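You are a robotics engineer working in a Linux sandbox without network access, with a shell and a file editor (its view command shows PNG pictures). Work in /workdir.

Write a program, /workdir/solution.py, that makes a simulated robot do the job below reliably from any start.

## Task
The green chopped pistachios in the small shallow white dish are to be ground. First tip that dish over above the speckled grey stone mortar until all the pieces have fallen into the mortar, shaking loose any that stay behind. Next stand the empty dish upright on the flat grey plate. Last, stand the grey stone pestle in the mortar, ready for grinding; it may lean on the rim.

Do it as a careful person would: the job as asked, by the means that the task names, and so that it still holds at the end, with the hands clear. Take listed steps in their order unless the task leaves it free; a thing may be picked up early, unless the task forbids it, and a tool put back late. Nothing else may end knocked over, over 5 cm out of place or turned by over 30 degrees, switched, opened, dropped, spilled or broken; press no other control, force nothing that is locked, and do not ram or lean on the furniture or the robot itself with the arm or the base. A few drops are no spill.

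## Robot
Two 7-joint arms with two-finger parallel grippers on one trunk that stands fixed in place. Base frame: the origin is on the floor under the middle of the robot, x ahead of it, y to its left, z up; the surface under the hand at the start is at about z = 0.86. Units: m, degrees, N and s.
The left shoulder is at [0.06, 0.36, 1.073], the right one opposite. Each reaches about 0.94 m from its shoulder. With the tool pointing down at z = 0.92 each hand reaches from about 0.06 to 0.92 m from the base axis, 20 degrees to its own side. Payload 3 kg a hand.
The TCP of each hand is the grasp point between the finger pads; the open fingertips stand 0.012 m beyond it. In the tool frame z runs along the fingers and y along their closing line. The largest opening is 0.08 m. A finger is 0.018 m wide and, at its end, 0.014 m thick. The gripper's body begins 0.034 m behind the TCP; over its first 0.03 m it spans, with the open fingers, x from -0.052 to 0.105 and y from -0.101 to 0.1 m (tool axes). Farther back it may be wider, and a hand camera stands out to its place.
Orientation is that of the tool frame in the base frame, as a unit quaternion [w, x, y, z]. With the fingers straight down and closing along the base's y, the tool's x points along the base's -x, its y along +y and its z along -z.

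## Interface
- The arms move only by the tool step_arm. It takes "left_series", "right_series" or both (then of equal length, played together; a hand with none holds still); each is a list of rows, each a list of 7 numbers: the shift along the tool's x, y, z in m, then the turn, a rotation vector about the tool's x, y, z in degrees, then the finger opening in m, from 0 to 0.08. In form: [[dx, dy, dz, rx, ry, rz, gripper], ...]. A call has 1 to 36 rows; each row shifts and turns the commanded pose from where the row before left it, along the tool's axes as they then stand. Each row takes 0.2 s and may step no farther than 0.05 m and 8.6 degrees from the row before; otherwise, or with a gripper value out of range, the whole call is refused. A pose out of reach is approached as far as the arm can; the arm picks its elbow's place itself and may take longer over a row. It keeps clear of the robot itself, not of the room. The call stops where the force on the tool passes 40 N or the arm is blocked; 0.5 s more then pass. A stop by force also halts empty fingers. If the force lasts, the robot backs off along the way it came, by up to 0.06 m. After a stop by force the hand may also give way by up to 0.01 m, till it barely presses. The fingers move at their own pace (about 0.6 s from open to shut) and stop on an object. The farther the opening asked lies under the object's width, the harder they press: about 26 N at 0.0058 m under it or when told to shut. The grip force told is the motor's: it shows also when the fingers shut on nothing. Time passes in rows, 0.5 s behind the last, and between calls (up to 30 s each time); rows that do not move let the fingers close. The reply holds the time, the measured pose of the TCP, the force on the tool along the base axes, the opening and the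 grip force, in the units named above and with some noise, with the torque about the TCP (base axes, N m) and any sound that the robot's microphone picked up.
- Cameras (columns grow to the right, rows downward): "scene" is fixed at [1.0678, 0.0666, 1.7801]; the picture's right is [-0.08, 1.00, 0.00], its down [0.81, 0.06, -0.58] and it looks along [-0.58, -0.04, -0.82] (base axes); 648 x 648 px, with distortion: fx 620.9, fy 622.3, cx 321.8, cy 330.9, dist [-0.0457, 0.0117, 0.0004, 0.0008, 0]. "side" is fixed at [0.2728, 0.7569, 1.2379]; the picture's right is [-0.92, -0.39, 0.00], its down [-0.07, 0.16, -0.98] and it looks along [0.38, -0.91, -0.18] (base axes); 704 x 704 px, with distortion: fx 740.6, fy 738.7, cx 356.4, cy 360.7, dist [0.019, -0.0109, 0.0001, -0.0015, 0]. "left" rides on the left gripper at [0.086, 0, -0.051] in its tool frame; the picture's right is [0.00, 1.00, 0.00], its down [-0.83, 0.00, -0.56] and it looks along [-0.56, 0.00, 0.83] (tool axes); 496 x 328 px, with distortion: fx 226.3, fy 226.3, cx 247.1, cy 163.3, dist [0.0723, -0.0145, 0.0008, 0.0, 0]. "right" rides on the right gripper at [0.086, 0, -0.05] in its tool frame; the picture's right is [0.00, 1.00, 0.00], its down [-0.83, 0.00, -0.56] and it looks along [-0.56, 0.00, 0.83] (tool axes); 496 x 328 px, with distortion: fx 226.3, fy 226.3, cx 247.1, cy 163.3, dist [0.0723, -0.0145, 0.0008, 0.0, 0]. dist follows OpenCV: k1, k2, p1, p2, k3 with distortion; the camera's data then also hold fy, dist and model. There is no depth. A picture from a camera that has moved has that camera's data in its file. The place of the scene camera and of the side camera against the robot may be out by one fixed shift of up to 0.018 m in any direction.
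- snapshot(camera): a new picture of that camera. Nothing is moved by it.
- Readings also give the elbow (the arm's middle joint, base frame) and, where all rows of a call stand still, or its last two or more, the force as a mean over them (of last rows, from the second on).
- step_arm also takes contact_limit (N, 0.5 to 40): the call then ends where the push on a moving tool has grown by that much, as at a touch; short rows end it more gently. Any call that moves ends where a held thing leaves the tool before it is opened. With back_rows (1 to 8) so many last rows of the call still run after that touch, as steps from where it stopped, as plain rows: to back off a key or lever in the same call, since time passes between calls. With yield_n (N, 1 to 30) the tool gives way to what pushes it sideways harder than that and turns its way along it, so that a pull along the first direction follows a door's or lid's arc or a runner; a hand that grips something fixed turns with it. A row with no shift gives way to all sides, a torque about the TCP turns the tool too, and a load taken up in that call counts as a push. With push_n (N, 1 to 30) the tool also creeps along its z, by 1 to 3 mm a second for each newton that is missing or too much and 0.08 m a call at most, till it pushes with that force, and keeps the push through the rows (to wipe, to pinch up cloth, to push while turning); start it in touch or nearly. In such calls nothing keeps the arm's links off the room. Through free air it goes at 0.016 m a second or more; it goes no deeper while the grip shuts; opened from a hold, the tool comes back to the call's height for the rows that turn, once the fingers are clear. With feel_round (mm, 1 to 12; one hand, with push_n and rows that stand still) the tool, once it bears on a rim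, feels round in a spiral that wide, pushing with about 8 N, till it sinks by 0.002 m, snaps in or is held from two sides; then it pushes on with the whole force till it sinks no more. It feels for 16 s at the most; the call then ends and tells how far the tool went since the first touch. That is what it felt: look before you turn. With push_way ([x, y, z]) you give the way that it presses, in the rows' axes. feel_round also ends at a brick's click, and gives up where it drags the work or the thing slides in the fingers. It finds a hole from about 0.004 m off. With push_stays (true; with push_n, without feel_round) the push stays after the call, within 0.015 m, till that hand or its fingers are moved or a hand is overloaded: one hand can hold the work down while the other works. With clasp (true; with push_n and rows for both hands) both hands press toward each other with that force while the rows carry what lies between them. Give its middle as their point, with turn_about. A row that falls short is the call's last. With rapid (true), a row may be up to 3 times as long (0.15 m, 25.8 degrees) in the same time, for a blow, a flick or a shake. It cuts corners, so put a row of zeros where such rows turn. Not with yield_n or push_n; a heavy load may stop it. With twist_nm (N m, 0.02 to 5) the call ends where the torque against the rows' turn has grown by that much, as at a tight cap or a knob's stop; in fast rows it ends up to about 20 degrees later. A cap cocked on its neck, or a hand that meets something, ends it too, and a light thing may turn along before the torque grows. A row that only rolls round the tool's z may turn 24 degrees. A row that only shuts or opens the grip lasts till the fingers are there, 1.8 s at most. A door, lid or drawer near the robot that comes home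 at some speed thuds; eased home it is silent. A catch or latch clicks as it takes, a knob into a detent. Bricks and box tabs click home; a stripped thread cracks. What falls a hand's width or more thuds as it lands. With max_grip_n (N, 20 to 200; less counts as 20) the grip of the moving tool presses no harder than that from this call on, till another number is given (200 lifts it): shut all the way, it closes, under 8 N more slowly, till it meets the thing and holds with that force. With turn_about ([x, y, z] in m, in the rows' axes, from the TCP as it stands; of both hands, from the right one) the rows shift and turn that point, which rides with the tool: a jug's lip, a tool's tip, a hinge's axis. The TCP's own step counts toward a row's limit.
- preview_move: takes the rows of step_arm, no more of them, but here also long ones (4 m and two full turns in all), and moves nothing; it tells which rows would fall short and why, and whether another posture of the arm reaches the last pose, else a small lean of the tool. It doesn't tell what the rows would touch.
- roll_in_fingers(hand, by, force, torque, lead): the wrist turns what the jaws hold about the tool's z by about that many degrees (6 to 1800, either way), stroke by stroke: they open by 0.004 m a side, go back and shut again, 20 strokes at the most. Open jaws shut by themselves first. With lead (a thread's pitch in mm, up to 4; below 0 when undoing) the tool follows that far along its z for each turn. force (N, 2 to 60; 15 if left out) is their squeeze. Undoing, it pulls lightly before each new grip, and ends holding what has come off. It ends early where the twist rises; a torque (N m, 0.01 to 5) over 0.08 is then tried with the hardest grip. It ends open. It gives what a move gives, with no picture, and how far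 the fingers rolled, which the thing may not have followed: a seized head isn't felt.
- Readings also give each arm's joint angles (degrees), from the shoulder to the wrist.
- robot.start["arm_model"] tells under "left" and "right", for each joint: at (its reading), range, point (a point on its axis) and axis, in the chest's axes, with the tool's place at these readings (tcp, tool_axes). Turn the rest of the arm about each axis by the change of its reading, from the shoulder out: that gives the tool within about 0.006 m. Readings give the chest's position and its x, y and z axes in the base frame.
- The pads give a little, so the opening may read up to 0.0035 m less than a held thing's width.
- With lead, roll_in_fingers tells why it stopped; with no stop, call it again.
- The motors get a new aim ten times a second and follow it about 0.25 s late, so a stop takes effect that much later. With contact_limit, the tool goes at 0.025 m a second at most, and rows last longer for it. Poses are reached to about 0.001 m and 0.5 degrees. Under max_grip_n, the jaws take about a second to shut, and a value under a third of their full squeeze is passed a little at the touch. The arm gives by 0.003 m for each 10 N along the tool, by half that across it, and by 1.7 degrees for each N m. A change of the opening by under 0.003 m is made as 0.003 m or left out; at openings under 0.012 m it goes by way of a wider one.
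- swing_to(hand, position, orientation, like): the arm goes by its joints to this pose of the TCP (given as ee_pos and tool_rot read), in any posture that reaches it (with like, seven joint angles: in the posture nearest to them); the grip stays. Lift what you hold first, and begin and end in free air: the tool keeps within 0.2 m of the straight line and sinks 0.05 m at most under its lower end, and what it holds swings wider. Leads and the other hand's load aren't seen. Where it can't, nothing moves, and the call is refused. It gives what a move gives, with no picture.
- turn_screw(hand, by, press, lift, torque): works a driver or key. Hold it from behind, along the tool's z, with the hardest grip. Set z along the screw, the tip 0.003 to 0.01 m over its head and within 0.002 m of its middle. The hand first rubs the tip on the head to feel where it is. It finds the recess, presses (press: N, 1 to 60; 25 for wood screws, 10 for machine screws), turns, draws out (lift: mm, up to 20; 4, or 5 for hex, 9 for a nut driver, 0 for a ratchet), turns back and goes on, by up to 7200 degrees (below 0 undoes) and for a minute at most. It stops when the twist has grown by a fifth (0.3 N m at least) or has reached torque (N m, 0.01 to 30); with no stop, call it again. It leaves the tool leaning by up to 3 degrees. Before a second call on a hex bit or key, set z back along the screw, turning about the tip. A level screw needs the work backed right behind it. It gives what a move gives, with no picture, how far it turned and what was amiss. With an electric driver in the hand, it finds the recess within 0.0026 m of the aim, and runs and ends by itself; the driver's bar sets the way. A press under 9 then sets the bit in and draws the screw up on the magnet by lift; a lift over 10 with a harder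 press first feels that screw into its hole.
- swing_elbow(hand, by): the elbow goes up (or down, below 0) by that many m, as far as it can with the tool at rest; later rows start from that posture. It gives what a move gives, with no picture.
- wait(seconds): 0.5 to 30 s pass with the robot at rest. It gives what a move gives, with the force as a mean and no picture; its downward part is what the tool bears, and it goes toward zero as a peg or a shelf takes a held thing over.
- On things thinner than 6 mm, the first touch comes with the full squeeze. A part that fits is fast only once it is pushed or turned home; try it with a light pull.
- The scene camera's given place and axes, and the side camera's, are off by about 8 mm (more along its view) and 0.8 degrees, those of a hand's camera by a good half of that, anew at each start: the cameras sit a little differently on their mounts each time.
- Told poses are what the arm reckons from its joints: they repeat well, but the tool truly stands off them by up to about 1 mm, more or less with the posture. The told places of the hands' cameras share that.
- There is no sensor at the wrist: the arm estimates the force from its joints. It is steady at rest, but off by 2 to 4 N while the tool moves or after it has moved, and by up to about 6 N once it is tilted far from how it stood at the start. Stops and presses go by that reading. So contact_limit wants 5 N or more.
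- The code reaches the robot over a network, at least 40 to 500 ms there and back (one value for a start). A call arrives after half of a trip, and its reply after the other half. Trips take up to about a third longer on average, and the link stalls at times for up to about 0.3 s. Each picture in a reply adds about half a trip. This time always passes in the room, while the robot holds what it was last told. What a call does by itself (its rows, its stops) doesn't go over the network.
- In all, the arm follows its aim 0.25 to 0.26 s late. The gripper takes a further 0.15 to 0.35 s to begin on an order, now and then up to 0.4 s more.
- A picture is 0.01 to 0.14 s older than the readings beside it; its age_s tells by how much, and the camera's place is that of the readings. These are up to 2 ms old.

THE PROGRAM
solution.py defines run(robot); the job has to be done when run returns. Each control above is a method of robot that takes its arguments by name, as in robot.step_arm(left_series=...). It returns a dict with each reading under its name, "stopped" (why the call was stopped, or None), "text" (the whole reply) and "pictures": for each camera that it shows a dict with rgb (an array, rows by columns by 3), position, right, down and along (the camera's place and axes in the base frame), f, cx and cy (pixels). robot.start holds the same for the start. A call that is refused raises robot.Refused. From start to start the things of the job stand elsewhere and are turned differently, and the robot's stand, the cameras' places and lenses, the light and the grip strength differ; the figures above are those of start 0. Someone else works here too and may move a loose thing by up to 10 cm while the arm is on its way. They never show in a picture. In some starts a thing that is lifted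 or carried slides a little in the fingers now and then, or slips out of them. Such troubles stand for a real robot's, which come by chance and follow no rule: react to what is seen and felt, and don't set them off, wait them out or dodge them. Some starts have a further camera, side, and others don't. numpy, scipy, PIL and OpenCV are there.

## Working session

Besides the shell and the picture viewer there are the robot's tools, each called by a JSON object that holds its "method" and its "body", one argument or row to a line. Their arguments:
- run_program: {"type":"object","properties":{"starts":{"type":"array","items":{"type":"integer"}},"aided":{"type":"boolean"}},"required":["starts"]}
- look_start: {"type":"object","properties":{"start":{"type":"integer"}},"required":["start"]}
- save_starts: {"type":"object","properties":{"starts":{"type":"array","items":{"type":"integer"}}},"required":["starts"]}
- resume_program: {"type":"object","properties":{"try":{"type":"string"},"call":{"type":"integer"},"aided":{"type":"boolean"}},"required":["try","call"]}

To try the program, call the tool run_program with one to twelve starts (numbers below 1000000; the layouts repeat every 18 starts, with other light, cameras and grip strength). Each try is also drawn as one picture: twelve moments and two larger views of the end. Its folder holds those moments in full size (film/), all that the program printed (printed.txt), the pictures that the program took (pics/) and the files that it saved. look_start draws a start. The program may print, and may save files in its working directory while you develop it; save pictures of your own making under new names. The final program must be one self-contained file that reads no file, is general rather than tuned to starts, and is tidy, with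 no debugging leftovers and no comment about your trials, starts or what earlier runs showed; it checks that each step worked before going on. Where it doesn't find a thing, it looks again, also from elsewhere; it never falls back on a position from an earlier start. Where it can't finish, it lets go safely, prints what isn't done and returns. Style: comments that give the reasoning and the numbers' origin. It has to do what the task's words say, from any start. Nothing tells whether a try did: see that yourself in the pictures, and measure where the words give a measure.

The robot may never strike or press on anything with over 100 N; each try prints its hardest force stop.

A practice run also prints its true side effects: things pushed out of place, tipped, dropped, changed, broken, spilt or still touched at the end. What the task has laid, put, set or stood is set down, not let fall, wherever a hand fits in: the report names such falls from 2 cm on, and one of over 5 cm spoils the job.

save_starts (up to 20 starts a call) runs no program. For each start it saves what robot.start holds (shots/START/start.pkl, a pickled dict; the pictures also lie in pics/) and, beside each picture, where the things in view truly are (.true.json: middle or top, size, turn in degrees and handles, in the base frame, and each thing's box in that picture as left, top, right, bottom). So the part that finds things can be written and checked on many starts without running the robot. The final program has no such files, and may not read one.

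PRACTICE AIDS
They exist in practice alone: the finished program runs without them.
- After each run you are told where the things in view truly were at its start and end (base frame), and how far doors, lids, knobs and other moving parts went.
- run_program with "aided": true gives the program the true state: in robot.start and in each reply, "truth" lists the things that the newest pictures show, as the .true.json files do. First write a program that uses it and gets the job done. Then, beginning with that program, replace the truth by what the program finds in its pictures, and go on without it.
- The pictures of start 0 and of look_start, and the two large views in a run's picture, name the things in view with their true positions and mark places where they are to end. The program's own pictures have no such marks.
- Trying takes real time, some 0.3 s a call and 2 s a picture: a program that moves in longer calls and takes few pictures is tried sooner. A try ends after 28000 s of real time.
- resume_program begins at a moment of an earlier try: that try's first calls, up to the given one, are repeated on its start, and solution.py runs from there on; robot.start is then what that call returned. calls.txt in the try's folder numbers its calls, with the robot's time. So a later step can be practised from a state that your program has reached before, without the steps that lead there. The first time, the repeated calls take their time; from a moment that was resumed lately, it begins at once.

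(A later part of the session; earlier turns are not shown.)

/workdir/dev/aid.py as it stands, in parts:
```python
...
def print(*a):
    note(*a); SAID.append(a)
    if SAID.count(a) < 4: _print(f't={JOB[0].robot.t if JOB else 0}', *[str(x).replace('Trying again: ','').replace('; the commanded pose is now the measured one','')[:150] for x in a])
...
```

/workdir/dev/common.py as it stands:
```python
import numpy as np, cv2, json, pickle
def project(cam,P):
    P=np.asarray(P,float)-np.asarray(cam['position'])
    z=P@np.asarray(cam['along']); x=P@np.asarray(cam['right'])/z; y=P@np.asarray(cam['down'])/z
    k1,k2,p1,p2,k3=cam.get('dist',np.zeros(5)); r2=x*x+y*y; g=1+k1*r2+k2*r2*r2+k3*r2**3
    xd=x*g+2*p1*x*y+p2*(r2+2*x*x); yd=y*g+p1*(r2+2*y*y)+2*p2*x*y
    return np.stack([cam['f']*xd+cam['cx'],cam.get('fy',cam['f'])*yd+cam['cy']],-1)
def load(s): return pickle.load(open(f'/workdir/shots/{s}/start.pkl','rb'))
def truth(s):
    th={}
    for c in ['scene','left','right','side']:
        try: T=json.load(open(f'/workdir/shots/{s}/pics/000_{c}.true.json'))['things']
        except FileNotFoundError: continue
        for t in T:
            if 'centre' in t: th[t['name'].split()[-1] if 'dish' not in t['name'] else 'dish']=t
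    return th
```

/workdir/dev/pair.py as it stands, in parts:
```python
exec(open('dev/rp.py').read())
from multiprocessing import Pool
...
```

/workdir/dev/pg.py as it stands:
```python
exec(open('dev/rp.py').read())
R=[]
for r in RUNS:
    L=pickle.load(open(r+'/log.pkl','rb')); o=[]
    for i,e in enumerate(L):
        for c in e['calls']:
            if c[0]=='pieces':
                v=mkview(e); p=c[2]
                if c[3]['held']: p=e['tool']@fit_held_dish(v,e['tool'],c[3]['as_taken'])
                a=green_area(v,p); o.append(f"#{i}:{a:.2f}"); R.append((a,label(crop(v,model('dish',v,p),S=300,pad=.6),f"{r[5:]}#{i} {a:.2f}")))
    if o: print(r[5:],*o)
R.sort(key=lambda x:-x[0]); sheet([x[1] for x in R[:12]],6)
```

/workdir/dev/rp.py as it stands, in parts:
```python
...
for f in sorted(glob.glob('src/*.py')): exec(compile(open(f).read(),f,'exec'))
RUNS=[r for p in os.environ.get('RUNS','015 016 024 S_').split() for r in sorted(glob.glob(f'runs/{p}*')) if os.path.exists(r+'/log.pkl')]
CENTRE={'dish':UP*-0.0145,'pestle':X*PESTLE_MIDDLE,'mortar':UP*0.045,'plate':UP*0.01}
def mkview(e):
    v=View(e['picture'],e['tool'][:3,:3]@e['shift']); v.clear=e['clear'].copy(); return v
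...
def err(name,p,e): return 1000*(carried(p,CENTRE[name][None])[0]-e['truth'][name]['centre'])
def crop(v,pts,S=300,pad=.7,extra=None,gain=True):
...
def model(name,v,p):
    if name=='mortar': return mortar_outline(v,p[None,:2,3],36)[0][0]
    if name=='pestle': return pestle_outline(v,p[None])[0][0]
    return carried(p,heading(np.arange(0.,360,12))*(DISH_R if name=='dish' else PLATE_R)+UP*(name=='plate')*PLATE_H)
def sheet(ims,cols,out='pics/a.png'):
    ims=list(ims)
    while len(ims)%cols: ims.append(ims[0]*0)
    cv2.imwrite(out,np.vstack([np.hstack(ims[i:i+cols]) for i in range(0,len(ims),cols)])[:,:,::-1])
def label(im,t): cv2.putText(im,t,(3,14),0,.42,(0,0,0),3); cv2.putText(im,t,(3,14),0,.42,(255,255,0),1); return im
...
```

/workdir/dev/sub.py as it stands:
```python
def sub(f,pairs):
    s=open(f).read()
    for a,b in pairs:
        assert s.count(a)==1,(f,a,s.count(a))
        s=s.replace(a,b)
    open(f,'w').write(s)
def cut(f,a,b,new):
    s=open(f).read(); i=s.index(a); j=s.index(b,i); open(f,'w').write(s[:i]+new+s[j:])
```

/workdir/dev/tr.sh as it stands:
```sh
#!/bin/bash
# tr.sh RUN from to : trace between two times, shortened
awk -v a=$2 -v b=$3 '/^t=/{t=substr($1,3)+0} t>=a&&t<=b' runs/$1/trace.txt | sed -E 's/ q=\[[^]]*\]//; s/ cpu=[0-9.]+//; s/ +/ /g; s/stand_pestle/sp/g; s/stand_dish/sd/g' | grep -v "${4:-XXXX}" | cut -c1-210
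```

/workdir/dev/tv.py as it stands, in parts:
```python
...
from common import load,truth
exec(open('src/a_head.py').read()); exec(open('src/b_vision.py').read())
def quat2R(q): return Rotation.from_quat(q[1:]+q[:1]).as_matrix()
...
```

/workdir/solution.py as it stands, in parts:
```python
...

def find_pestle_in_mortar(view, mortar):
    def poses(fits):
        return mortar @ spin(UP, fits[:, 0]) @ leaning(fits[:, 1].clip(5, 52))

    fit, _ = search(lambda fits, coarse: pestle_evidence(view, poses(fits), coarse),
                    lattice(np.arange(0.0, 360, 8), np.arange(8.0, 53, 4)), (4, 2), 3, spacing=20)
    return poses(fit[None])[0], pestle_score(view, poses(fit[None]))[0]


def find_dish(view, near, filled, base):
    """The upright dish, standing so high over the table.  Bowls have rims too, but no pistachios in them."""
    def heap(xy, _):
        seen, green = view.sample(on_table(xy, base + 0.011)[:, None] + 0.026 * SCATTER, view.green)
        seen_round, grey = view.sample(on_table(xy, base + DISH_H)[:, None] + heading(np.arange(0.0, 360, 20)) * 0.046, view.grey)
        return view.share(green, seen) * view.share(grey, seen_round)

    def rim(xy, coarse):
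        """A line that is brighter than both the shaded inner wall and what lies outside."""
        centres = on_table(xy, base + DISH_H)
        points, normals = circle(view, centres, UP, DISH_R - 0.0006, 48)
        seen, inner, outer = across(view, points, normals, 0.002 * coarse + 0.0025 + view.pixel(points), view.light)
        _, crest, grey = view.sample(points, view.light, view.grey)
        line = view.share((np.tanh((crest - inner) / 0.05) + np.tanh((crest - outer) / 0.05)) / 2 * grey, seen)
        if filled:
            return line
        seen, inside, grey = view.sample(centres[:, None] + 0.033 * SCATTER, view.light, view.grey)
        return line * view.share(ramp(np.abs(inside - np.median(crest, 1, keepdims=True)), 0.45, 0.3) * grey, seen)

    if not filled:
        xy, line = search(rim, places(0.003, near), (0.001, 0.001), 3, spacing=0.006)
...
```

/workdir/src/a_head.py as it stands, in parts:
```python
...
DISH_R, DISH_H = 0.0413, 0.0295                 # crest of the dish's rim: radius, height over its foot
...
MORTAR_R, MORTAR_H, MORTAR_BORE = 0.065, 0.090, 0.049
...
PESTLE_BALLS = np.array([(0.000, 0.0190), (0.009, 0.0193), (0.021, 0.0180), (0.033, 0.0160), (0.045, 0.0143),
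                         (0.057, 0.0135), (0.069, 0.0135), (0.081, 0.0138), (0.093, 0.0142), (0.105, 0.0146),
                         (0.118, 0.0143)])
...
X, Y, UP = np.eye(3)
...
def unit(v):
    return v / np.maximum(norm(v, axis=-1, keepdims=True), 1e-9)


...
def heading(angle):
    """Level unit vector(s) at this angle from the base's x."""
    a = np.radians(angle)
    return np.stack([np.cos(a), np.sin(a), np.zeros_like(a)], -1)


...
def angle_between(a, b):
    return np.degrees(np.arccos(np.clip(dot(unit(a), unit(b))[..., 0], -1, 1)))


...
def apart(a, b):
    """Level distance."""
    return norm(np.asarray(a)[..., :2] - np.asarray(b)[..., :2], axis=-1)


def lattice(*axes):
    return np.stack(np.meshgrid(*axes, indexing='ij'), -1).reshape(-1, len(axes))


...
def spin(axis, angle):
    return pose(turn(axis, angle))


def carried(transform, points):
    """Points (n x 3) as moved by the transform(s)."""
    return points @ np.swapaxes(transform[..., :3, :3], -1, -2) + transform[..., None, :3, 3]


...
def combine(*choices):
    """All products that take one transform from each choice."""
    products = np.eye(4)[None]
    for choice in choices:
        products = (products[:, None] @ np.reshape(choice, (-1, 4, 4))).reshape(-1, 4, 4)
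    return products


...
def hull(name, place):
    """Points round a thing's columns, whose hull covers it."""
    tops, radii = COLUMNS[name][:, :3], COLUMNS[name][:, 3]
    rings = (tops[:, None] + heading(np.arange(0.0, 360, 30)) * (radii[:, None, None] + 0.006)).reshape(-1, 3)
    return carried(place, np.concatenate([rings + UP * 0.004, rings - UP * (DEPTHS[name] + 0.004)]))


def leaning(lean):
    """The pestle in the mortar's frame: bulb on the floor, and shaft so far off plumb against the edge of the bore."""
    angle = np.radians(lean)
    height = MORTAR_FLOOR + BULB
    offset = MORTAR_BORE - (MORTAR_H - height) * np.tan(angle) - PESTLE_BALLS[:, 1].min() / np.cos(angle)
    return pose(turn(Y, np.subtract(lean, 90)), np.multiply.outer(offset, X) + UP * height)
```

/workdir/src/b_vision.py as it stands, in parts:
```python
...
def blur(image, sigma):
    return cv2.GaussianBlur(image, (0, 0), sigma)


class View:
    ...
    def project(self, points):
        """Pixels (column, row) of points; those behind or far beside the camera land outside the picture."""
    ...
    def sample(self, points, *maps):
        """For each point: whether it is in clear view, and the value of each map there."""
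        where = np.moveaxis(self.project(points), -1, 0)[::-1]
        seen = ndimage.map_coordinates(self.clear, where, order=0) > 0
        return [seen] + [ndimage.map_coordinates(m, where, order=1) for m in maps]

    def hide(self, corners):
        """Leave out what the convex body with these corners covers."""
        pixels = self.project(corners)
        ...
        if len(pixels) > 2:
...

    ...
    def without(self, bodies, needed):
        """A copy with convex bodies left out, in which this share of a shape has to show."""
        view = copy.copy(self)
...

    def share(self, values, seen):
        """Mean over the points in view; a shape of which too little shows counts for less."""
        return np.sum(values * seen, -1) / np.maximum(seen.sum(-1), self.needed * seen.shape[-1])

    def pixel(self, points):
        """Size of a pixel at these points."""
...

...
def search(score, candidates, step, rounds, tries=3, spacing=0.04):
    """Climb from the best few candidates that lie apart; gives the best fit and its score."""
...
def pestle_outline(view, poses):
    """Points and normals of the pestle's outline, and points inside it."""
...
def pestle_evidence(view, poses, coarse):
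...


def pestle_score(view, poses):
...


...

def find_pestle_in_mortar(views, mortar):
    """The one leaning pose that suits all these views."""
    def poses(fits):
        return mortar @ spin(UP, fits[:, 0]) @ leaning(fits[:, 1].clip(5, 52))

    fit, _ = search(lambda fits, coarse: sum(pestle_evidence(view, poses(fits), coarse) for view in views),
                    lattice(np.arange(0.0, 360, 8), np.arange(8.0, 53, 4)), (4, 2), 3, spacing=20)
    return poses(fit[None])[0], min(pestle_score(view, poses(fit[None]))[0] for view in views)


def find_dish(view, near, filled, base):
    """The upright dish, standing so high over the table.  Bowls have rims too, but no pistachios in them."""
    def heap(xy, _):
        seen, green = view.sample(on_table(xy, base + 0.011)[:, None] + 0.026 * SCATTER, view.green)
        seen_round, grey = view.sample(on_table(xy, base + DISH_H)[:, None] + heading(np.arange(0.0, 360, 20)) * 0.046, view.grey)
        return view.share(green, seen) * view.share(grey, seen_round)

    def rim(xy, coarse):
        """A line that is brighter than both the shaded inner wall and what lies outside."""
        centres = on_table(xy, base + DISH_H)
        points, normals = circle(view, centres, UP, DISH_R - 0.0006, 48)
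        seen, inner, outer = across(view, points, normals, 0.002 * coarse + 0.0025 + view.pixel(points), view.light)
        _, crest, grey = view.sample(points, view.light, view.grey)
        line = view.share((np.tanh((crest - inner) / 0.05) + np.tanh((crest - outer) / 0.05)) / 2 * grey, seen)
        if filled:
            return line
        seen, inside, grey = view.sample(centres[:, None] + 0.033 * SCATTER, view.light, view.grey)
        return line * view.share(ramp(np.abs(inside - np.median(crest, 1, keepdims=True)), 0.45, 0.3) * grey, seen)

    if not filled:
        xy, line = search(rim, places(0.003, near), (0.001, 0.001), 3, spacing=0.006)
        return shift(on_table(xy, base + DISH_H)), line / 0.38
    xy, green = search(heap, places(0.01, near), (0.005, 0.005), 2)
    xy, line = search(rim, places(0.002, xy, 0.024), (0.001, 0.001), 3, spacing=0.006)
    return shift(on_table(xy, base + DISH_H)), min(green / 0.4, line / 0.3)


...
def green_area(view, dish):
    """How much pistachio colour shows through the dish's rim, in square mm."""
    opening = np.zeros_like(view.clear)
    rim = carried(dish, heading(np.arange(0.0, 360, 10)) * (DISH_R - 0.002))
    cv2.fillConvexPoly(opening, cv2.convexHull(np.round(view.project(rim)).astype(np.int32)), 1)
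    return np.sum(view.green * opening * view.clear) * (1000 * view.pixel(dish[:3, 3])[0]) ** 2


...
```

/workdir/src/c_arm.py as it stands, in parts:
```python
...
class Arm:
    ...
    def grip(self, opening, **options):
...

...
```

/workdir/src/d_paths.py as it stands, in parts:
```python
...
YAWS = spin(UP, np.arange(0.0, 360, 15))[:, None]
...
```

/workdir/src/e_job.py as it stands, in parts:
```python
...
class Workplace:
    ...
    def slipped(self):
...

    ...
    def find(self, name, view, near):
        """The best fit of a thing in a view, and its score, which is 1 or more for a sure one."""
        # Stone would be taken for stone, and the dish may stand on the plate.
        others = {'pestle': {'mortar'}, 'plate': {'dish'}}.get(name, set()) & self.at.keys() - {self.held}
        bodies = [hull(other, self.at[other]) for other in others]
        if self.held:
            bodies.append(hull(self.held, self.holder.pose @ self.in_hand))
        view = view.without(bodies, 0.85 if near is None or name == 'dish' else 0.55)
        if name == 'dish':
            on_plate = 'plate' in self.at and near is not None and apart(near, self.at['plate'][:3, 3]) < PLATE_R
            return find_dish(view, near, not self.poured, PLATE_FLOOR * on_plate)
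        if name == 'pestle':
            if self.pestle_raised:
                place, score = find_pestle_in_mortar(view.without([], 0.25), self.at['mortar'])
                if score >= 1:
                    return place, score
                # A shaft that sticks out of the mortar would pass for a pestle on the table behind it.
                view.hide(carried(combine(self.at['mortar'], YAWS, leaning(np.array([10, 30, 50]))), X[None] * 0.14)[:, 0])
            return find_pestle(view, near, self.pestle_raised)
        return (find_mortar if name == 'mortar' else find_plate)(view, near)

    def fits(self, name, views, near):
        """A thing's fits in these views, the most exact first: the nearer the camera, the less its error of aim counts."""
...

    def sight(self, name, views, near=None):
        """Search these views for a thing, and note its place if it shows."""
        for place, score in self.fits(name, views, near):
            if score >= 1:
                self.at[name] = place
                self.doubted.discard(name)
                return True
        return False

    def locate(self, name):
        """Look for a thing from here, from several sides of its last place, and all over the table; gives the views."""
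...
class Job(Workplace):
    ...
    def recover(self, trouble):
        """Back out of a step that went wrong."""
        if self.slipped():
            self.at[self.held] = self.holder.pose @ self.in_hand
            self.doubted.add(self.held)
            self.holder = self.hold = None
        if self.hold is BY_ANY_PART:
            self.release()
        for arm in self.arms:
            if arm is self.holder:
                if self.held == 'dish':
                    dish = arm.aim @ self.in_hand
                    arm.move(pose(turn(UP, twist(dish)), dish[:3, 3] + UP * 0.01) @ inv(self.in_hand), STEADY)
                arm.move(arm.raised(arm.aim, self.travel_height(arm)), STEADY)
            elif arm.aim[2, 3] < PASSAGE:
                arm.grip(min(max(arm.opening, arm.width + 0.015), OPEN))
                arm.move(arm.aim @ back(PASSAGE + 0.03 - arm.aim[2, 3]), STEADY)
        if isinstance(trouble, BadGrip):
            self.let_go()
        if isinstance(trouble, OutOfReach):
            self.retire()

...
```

View /workdir/pics/a.png

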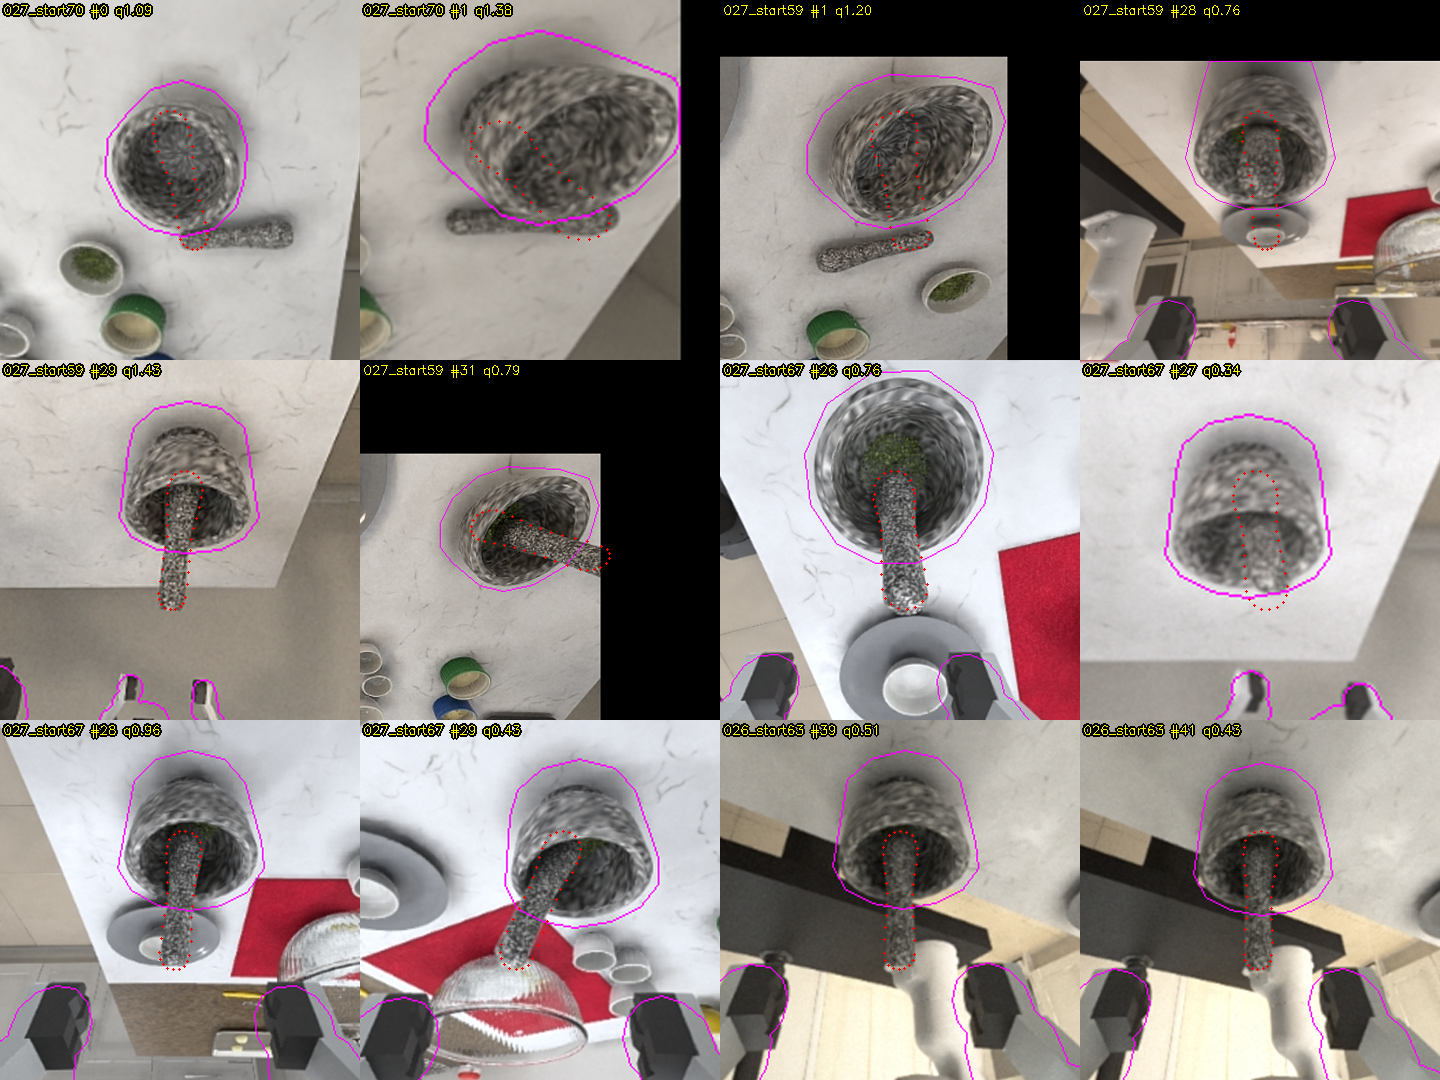

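```bash
cd /workdir && python3 - <<'E'
exec(open('dev/sub.py').read())
cut('src/b_vision.py','def find_pestle_in_mortar(','def find_dish(','''def find_pestle_in_mortar(view, mortar):
    """The shaft shows light against the dark bore, and is stone where it sticks out.

    The second sign is not enough: from one side, a pestle that lies behind the mortar looks the same.
    """
    outside = view.without([hull('mortar', mortar)], 0.15)
    inside = view.through(carried(mortar, heading(np.arange(0.0, 360, 10)) * MORTAR_BORE + UP * MORTAR_H))
    light = blur(view.raw, max(0.002 / view.pixel(mortar[:3, 3] + UP * MORTAR_H)[0], 0.8))

    def poses(fits):
        return mortar @ spin(UP, fits[:, 0]) @ leaning(fits[:, 1].clip(5, 52))

    def against_bore(poses):
        balls = carried(poses, np.outer(PESTLE_BALLS[:, 0], X))
        side = unit(np.cross(poses[:, None, :3, 0], balls - view.eye)) * PESTLE_BALLS[:, 1:]
        seen, level = inside.sample(balls + side * np.array([-1.4, -0.5, 0.5, 1.4])[:, None, None, None], light)
        contrast = np.minimum(level[1] - level[0], level[2] - level[3])
        return inside.share(np.tanh(contrast / 0.2), seen.all(0))

    def score(fits, coarse):
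        return pestle_evidence(outside, poses(fits), coarse) + 0.5 * against_bore(poses(fits))

    place = poses(search(score, lattice(np.arange(0.0, 360, 8), np.arange(8.0, 53, 4)), (4, 2), 3, spacing=20)[0][None])
    seen, stone = outside.sample(pestle_outline(view, place)[2], view.stone)
    view.dbg = against_bore(place)[0], outside.share(stone, seen)[0], seen.mean(), pestle_score(outside, place)[0]
    return place[0], min(against_bore(place)[0] / 0.5, outside.share(stone, seen)[0] / 0.6)


''')
sub('src/b_vision.py',[('''    def share(self, values, seen):''','''    def through(self, rim, needed=0.25):
        """A copy of just what shows through an opening."""
        view = self.without([rim], needed)
        view.clear = self.clear - view.clear
        return view

    def share(self, values, seen):''')])
E
cat > dev/inm.py <<'E'
exec(open('dev/rp.py').read())
from multiprocessing import Pool
def one(r):
    L=pickle.load(open(r+'/log.pkl','rb')); out=[]; last=[]
    for i,e in enumerate(L):
        T=e['truth']
        if 'pestle' not in T or 'mortar' not in T: continue
        st=[c[3] for c in e['calls']]
        if not st or 'mortar' not in st[-1]['at'] or st[-1]['held']: continue
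        m=st[-1]['at']['mortar']
        if apart(m[:3,3],T['mortar']['centre'])>.02: continue
        inside=apart(T['pestle']['centre'],T['mortar']['centre'])<.05
        key=(inside,e['side'],tuple(np.round(e['tool'][:3,3],2)))
        if key in last: continue
        last.append(key)
        v=mkview(e); vis=v.sample(carried(m,heading(np.arange(0.,360,30))*.05+UP*.09))[0].mean()
        if vis<.5: continue
        t=time.process_time(); p,q=find_pestle_in_mortar(v,m); t=time.process_time()-t
        x=dict(r=r[5:].replace('_start','s'),i=i,ins=inside,q=q,d=np.round(getattr(v,'dbg',0),2),e=norm(err('pestle',p,e)),t=t,slant=angle_between(v.eye-m[:3,3]-UP*.09,UP),dist=norm(v.eye-m[:3,3]))
        if len(sys.argv)>1 and eval(sys.argv[1],globals(),x): x['im']=label(crop(v,model('pestle',v,p),S=250,pad=1.1),f"{x['r']}#{i} {q:.2f} {x['d']}")
        out.append(x)
    return out
with Pool(2) as P: R=sum(P.map(one,RUNS,1),[])
pickle.dump([{k:v for k,v in x.items() if k!='im'} for x in R],open('/tmp/inm.pkl','wb'))
for ins in(True,False):
    A=[x for x in R if x['ins']==ins]; ps=[0,5,10,25,50,75,90,99,100]; print(ins,len(A),'q',np.round(np.percentile([x['q'] for x in A],ps),2),'pass',sum(x['q']>=1 for x in A),'cpu',round(max(x['t'] for x in A),2))
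    print(np.round(np.percentile([x['d'] for x in A],ps,axis=0),2).T)
print('err',np.round(np.percentile([x['e'] for x in R if x['ins'] and x['q']>=1],[50,90,100])))
ims=[x['im'] for x in R if 'im' in x]
if ims: print(len(ims),'shown'); sheet(ims[:30],6)
E
export OMP_NUM_THREADS=1; time RUNS="015 016 024 025 026 027 S_" python3 dev/inm.py "(ins and q<1) or (not ins and q>.5)"
```

```text
True 163 q [0.   0.   0.   0.   1.59 1.67 1.67 1.67 1.67] pass 103 cpu 0.12
[[0.   0.13 0.52 0.84 0.97 0.99 1.   1.   1.  ]
 [0.   0.   0.   0.05 0.99 1.   1.   1.   1.  ]
 [0.   0.   0.   0.02 0.28 0.36 0.42 0.42 0.42]
 [0.   0.   0.   0.02 1.02 1.35 1.42 1.43 1.43]]
False 266 q [-0.67 -0.01  0.    0.    0.    0.    0.31  0.93  1.09] pass 1 cpu 0.09
[[-0.33  0.    0.    0.    0.26  0.5   0.64  0.81  0.84]
 [ 0.    0.    0.    0.    0.22  0.84  0.96  1.    1.  ]
 [ 0.    0.    0.    0.    0.07  0.25  0.36  0.42  0.47]
 [ 0.    0.    0.    0.    0.1   0.77  1.05  1.39  1.43]]
err [ 5. 13. 52.]
80 shown
real	0m17.721s
user	0m33.197s
sys	0m1.261s
```

View /workdir/pics/a.png

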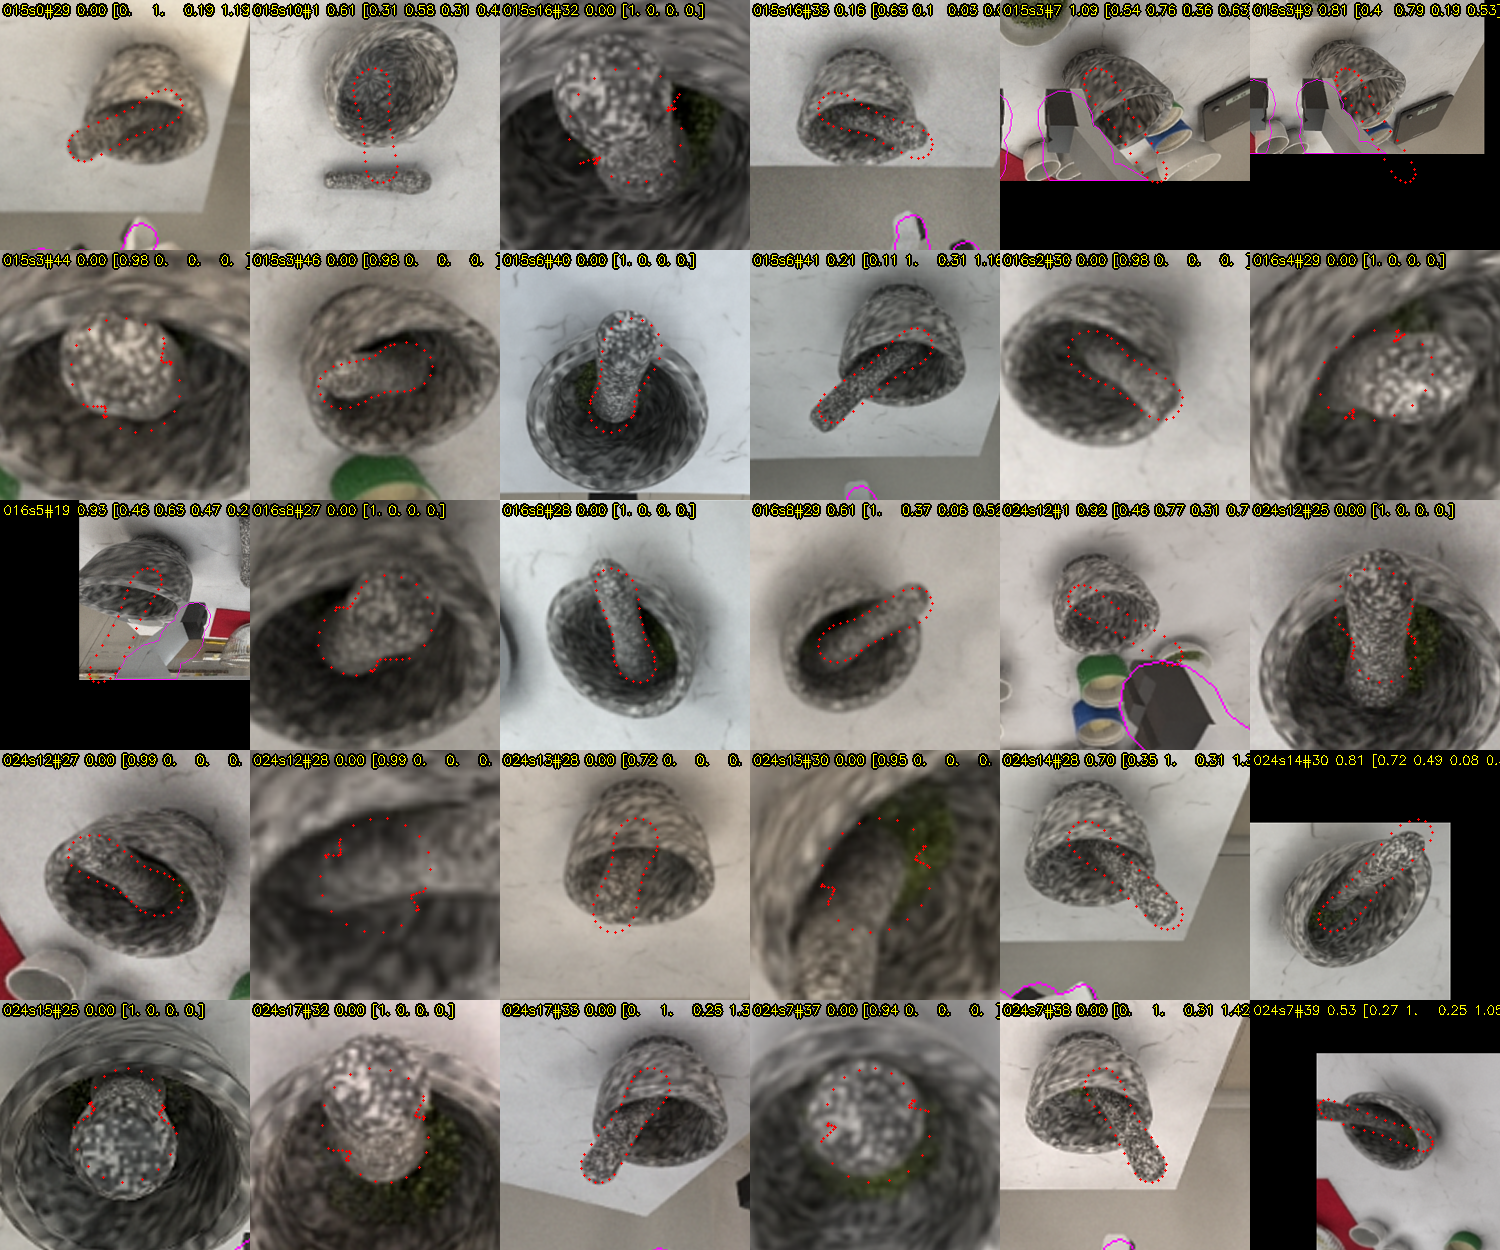

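```bash
cd /workdir && python3 - <<'E'
exec(open('dev/sub.py').read())
sub('src/b_vision.py',[("np.tanh(contrast / 0.2), seen.all(0)","contrast.clip(-0.8, 0.8), seen.all(0)"),("+ 0.5 * against_bore","+ 0.8 * against_bore"),
("min(against_bore(place)[0] / 0.5, outside.share(stone, seen)[0] / 0.6)","against_bore(place)[0] / 0.35")])
E
export OMP_NUM_THREADS=1; time RUNS="015 016 024 025 026 027 S_" python3 dev/inm.py "(ins and q<1) or (not ins and q>.7)"
```

```text
True 163 q [-0.27  0.    0.19  0.97  1.45  1.8   2.01  2.29  2.29] pass 119 cpu 0.12
[[-0.1   0.    0.07  0.34  0.51  0.64  0.71  0.8   0.8 ]
 [ 0.    0.    0.    0.1   0.99  1.    1.    1.    1.  ]
 [ 0.    0.    0.    0.02  0.31  0.36  0.42  0.42  0.42]
 [ 0.    0.    0.    0.02  1.05  1.34  1.42  1.43  1.43]]
False 266 q [-0.42 -0.23 -0.15  0.    0.    0.26  0.42  0.57  0.7 ] pass 0 cpu 0.1
[[-0.15 -0.08 -0.05  0.    0.    0.09  0.15  0.2   0.24]
 [ 0.    0.    0.    0.    0.61  0.87  0.98  1.    1.  ]
 [ 0.    0.    0.    0.    0.17  0.31  0.36  0.42  0.44]
 [ 0.    0.    0.    0.    0.45  0.82  1.08  1.39  1.43]]
err [ 5. 12. 70.]
44 shown
real	0m18.553s
user	0m34.528s
sys	0m1.530s
```

View /workdir/pics/a.png

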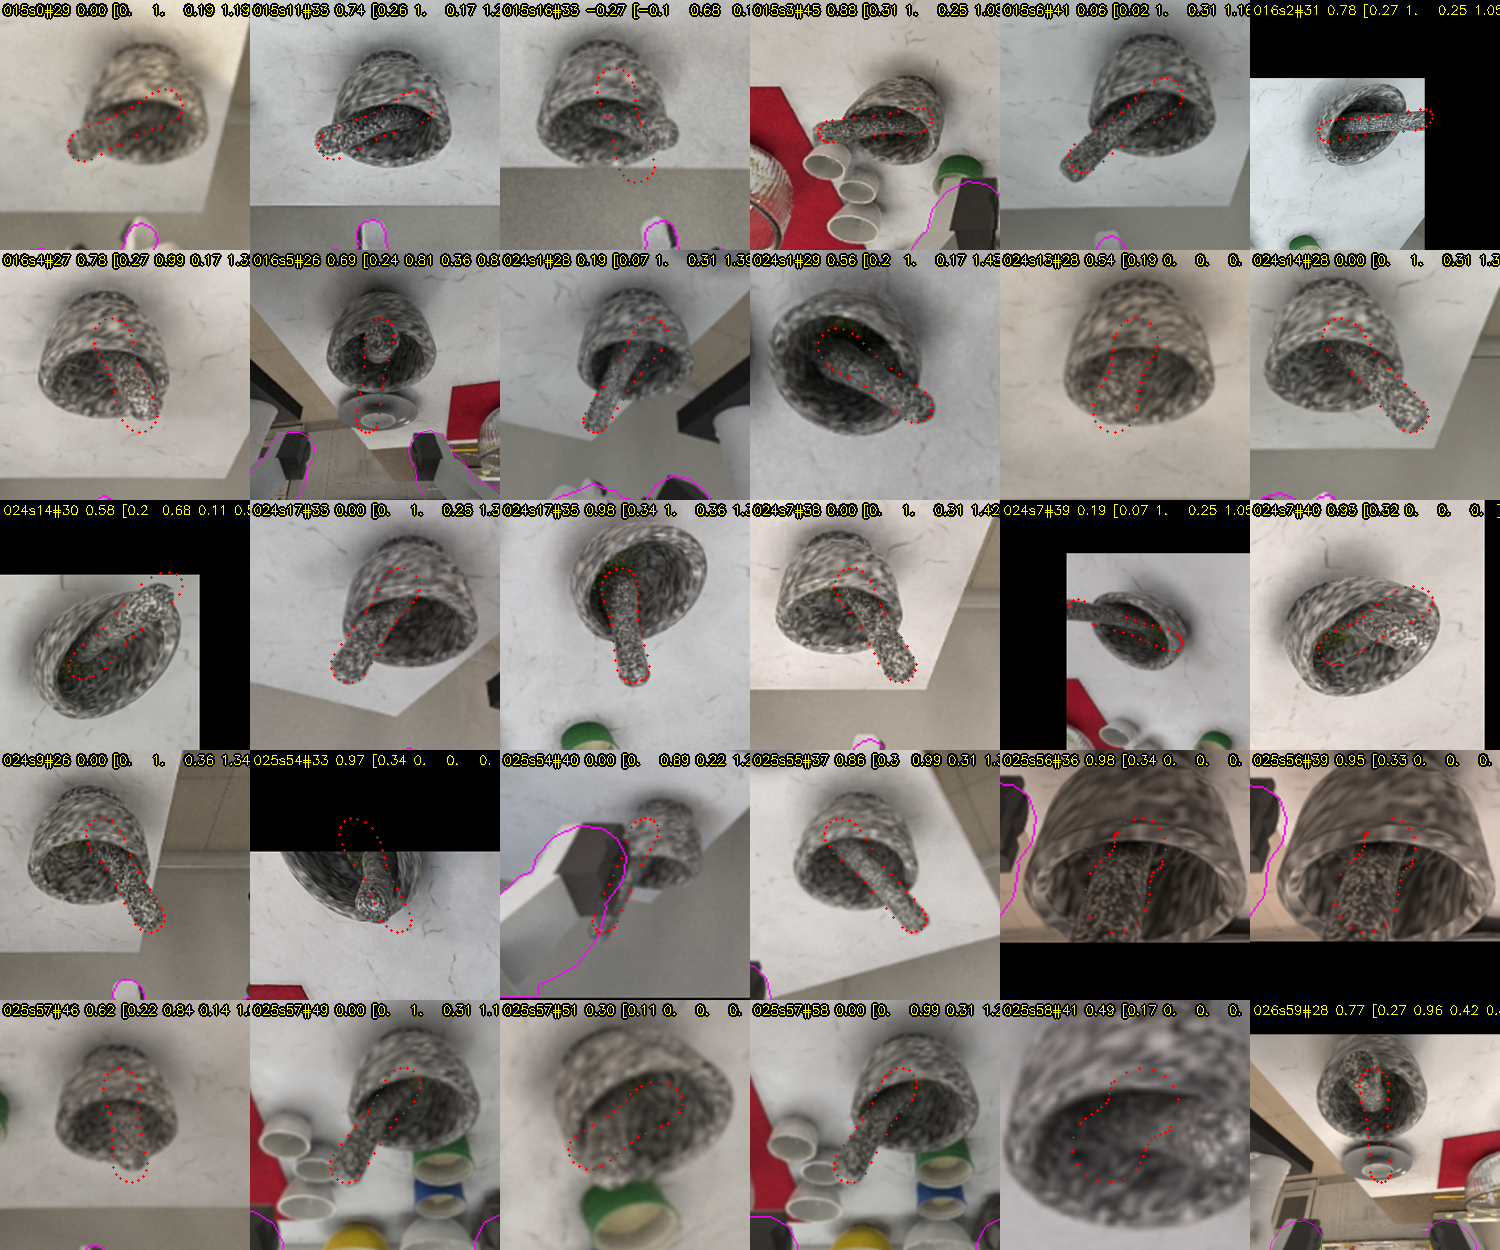

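```bash
cd /workdir && python3 - <<'E'
exec(open('dev/sub.py').read())
cut('src/b_vision.py','def find_pestle_in_mortar(','def find_dish(','''def find_pestle_in_mortar(view, mortar):
    """The pestle leaning in the mortar.  The end that sticks out helps to place it, but is no proof, since a pestle
    that lies behind the mortar looks the same.  The proof is the light shaft against the dark bore."""
    outside = view.without([hull('mortar', mortar)], 0.15)
    inside = view.through(carried(mortar, heading(np.arange(0.0, 360, 10)) * MORTAR_BORE + UP * MORTAR_H), 0.25)
    light = blur(view.raw, max(0.002 / view.pixel(mortar[:3, 3] + UP * MORTAR_H)[0], 0.8))

    def poses(fits):
        return mortar @ spin(UP, fits[:, 0]) @ leaning(fits[:, 1].clip(5, 52))

    def against_bore(poses):
        balls = carried(poses, np.outer(PESTLE_BALLS[:, 0], X))
        side = unit(np.cross(poses[:, None, :3, 0], balls - view.eye)) * PESTLE_BALLS[:, 1:]
        seen, level = inside.sample(balls + np.multiply.outer([-1.4, -0.5, 0.5, 1.4], side), light)
        return inside.share(np.minimum(level[1] - level[0], level[2] - level[3]).clip(-0.8, 0.8), seen.all(0))

    fit, _ = search(lambda fits, coarse: pestle_evidence(outside, poses(fits), coarse) + 0.8 * against_bore(poses(fits)),
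                    lattice(np.arange(0.0, 360, 8), np.arange(8.0, 53, 4)), (4, 2), 3, spacing=20)
    return poses(fit[None])[0], against_bore(poses(fit[None]))[0] / 0.35


''')
sub('src/b_vision.py',[('def through(self, rim, needed=0.25):','def through(self, rim, needed):'),
('''    opening = np.zeros_like(view.clear)
    rim = carried(dish, heading(np.arange(0.0, 360, 10)) * (DISH_R - 0.002))
    cv2.fillConvexPoly(opening, cv2.convexHull(np.round(view.project(rim)).astype(np.int32)), 1)
    return np.sum(view.green * opening * view.clear) * (1000 * view.pixel(dish[:3, 3])[0]) ** 2''',
'''    inside = view.through(carried(dish, heading(np.arange(0.0, 360, 10)) * (DISH_R - 0.002)), 1)
    return np.sum(view.green * inside.clear) * (1000 * view.pixel(dish[:3, 3])[0]) ** 2''')])
sub('src/e_job.py',[('''        # Stone would be taken for stone, and the dish may stand on the plate.
        others = {'pestle': {'mortar'}, 'plate': {'dish'}}.get(name, set()) & self.at.keys() - {self.held}
        bodies = [hull(other, self.at[other]) for other in others]
''','''        # Stone would be taken for stone, and the dish may stand on the plate.
        others = {'pestle': {'mortar'}, 'plate': {'dish'}}.get(name, set()) & self.at.keys() - {self.held}
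        bodies = [hull(other, self.at[other]) for other in others]
        if name == 'pestle' and self.pestle_raised:
            place, score = find_pestle_in_mortar(view, self.at['mortar'])
            if score >= 1:
                return place, score
            # A shaft that sticks out of the mortar would pass for a pestle on the table behind it.
            bodies.append(carried(combine(self.at['mortar'], YAWS, leaning(np.array([10, 30, 50]))), X[None] * 0.14)[:, 0])
'''),
('''            if self.pestle_raised:
                place, score = find_pestle_in_mortar(view.without([], 0.25), self.at['mortar'])
                if score >= 1:
                    return place, score
                # A shaft that sticks out of the mortar would pass for a pestle on the table behind it.
                view.hide(carried(combine(self.at['mortar'], YAWS, leaning(np.array([10, 30, 50]))), X[None] * 0.14)[:, 0])
            return find_pestle''','''            return find_pestle'''),
('''                self.doubted.discard(name)
                return True
        return False
''','''                self.doubted.discard(name)
                return True
        # A pestle may roll far, and nothing else on the table looks like it.
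        return name == 'pestle' and near is not None and self.sight(name, views)
'''),
('''        """Back out of a step that went wrong."""
        if self.slipped():''','''        """Back out of a step that went wrong."""
        if self.holder:
            self.holder.grip(0.0)               # right after a slip, the fingers are still closing
        if self.slipped():''')])
E
export OMP_NUM_THREADS=1; RUNS="026 027" python3 dev/pg.py | tail -3;  cat runs/027_start69/printed.txt; dev/tr.sh 027_start69 75 125 'stand_by\|grip<' | cut -c1-170
```

```text
027_start69 #9:0.00 #16:0.00
027_start70 #9:0.00 #16:0.00
027_start71 #9:0.00 #16:0.00
t=97.3 there is no way for the hand to its next place.
t=133.7 the pestle is no longer where it was.
t=185.2 there is no way for the hand to its next place.
t=216.4 the pestle is no longer where it was.
t=225.1 the pestle is no longer where it was.
t=289.9 The job is done.
pestle lean 19 radial 35
t=76.8 l set_out<take<sp n=19 p=[0.6143, 0.316, 1.01] w=0.0179 G=0.0 F=[2.6, -0.5, 1.0] 
 find pestle #19 left q=1.40 err=[-3. 4.1 -1.9] p=[0.578 0.432 0.88 ]
t=80.3 l take<sp n=5 p=[0.6105, 0.3201, 0.9158] w=0.0559 G=0.0 F=[1.0, -1.2, 1.8] 
 find pestle #20 left q=1.31 err=[-3. 2.6 -1.9] p=[0.579 0.431 0.88 ]
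t=81.8 l take<sp n=1 p=[0.6096, 0.3177, 0.9158] w=0.0559 G=0.0 F=[1.2, 1.1, 1.2] 
t=84.1 l take<sp n=7 p=[0.6092, 0.3206, 0.8761] w=0.0559 G=0.0 F=[1.0, -0.8, 1.5] 
t=94.6 l take<sp n=36 p=[0.5806, 0.4316, 1.0187] w=0.0274 G=17.8 F=[0.6, -0.7, -2.3] held err=[-3.4 12.9 -2.1] tilt=100 
t=95.5 l take<sp n=1 p=[0.577, 0.4366, 1.0202] w=0.0274 G=18.3 F=[2.8, 0.4, -3.7] held err=[-4. 12.4 -3.3] tilt=103 
 held pestle #21 q=1.00 err=[ 0.6 -5. -1.6] moved=[-33.2 0. 7.1]
Trying again: there is no way for the hand to its next place.
t=99.2 l recover n=6 p=[0.5768, 0.4381, 1.1356] w=0.0274 G=44.9 F=[1.7, 1.1, -2.0] held err=[ 1.5 -5.4 -0.3] tilt=103 
t=103.5 l set_out<let_go<recover n=16 p=[0.578, 0.4373, 1.0215] w=0.0274 G=44.3 F=[1.5, -1.3, -2.2] held err=[ 1.3 -5.3 -0.4] tilt=103 
t=107.4 l let_go<recover n=36 p=[0.5947, 0.3763, 0.9969] w=0.0274 G=44.3 F=[1.4, -0.6, -4.1] held err=[ 2.4 -10.8 -4. ] tilt=75 stopped in row 14 (left hand): the force o
t=110.4 l release<let_go<recover n=5 p=[0.5954, 0.3742, 1.0477] w=0.0562 G=0.1 F=[1.7, -2.0, -0.7] 
t=111.5 l release<let_go<recover n=2 p=[0.5955, 0.3744, 1.0774] w=0.0562 G=0.0 F=[0.7, -2.1, 2.2] 
t=113.2 l swing_home<retire<recover n=5 p=[0.5955, 0.3738, 1.1604] w=0.0562 G=0.0 F=[-0.8, -0.9, 0.5] 
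t=116.0 swing left None
t=117.4 r swing_home<retire<recover n=3 p=[0.6865, -0.3226, 1.1602] w=0.0802 G=0.0 F=[-0.3, 0.2, -1.0] 
t=121.8 swing right None
 find pestle #22 left q=1.40 err=[-2.1 2.2 -1.9] p=[0.595 0.369 0.88 ]
```

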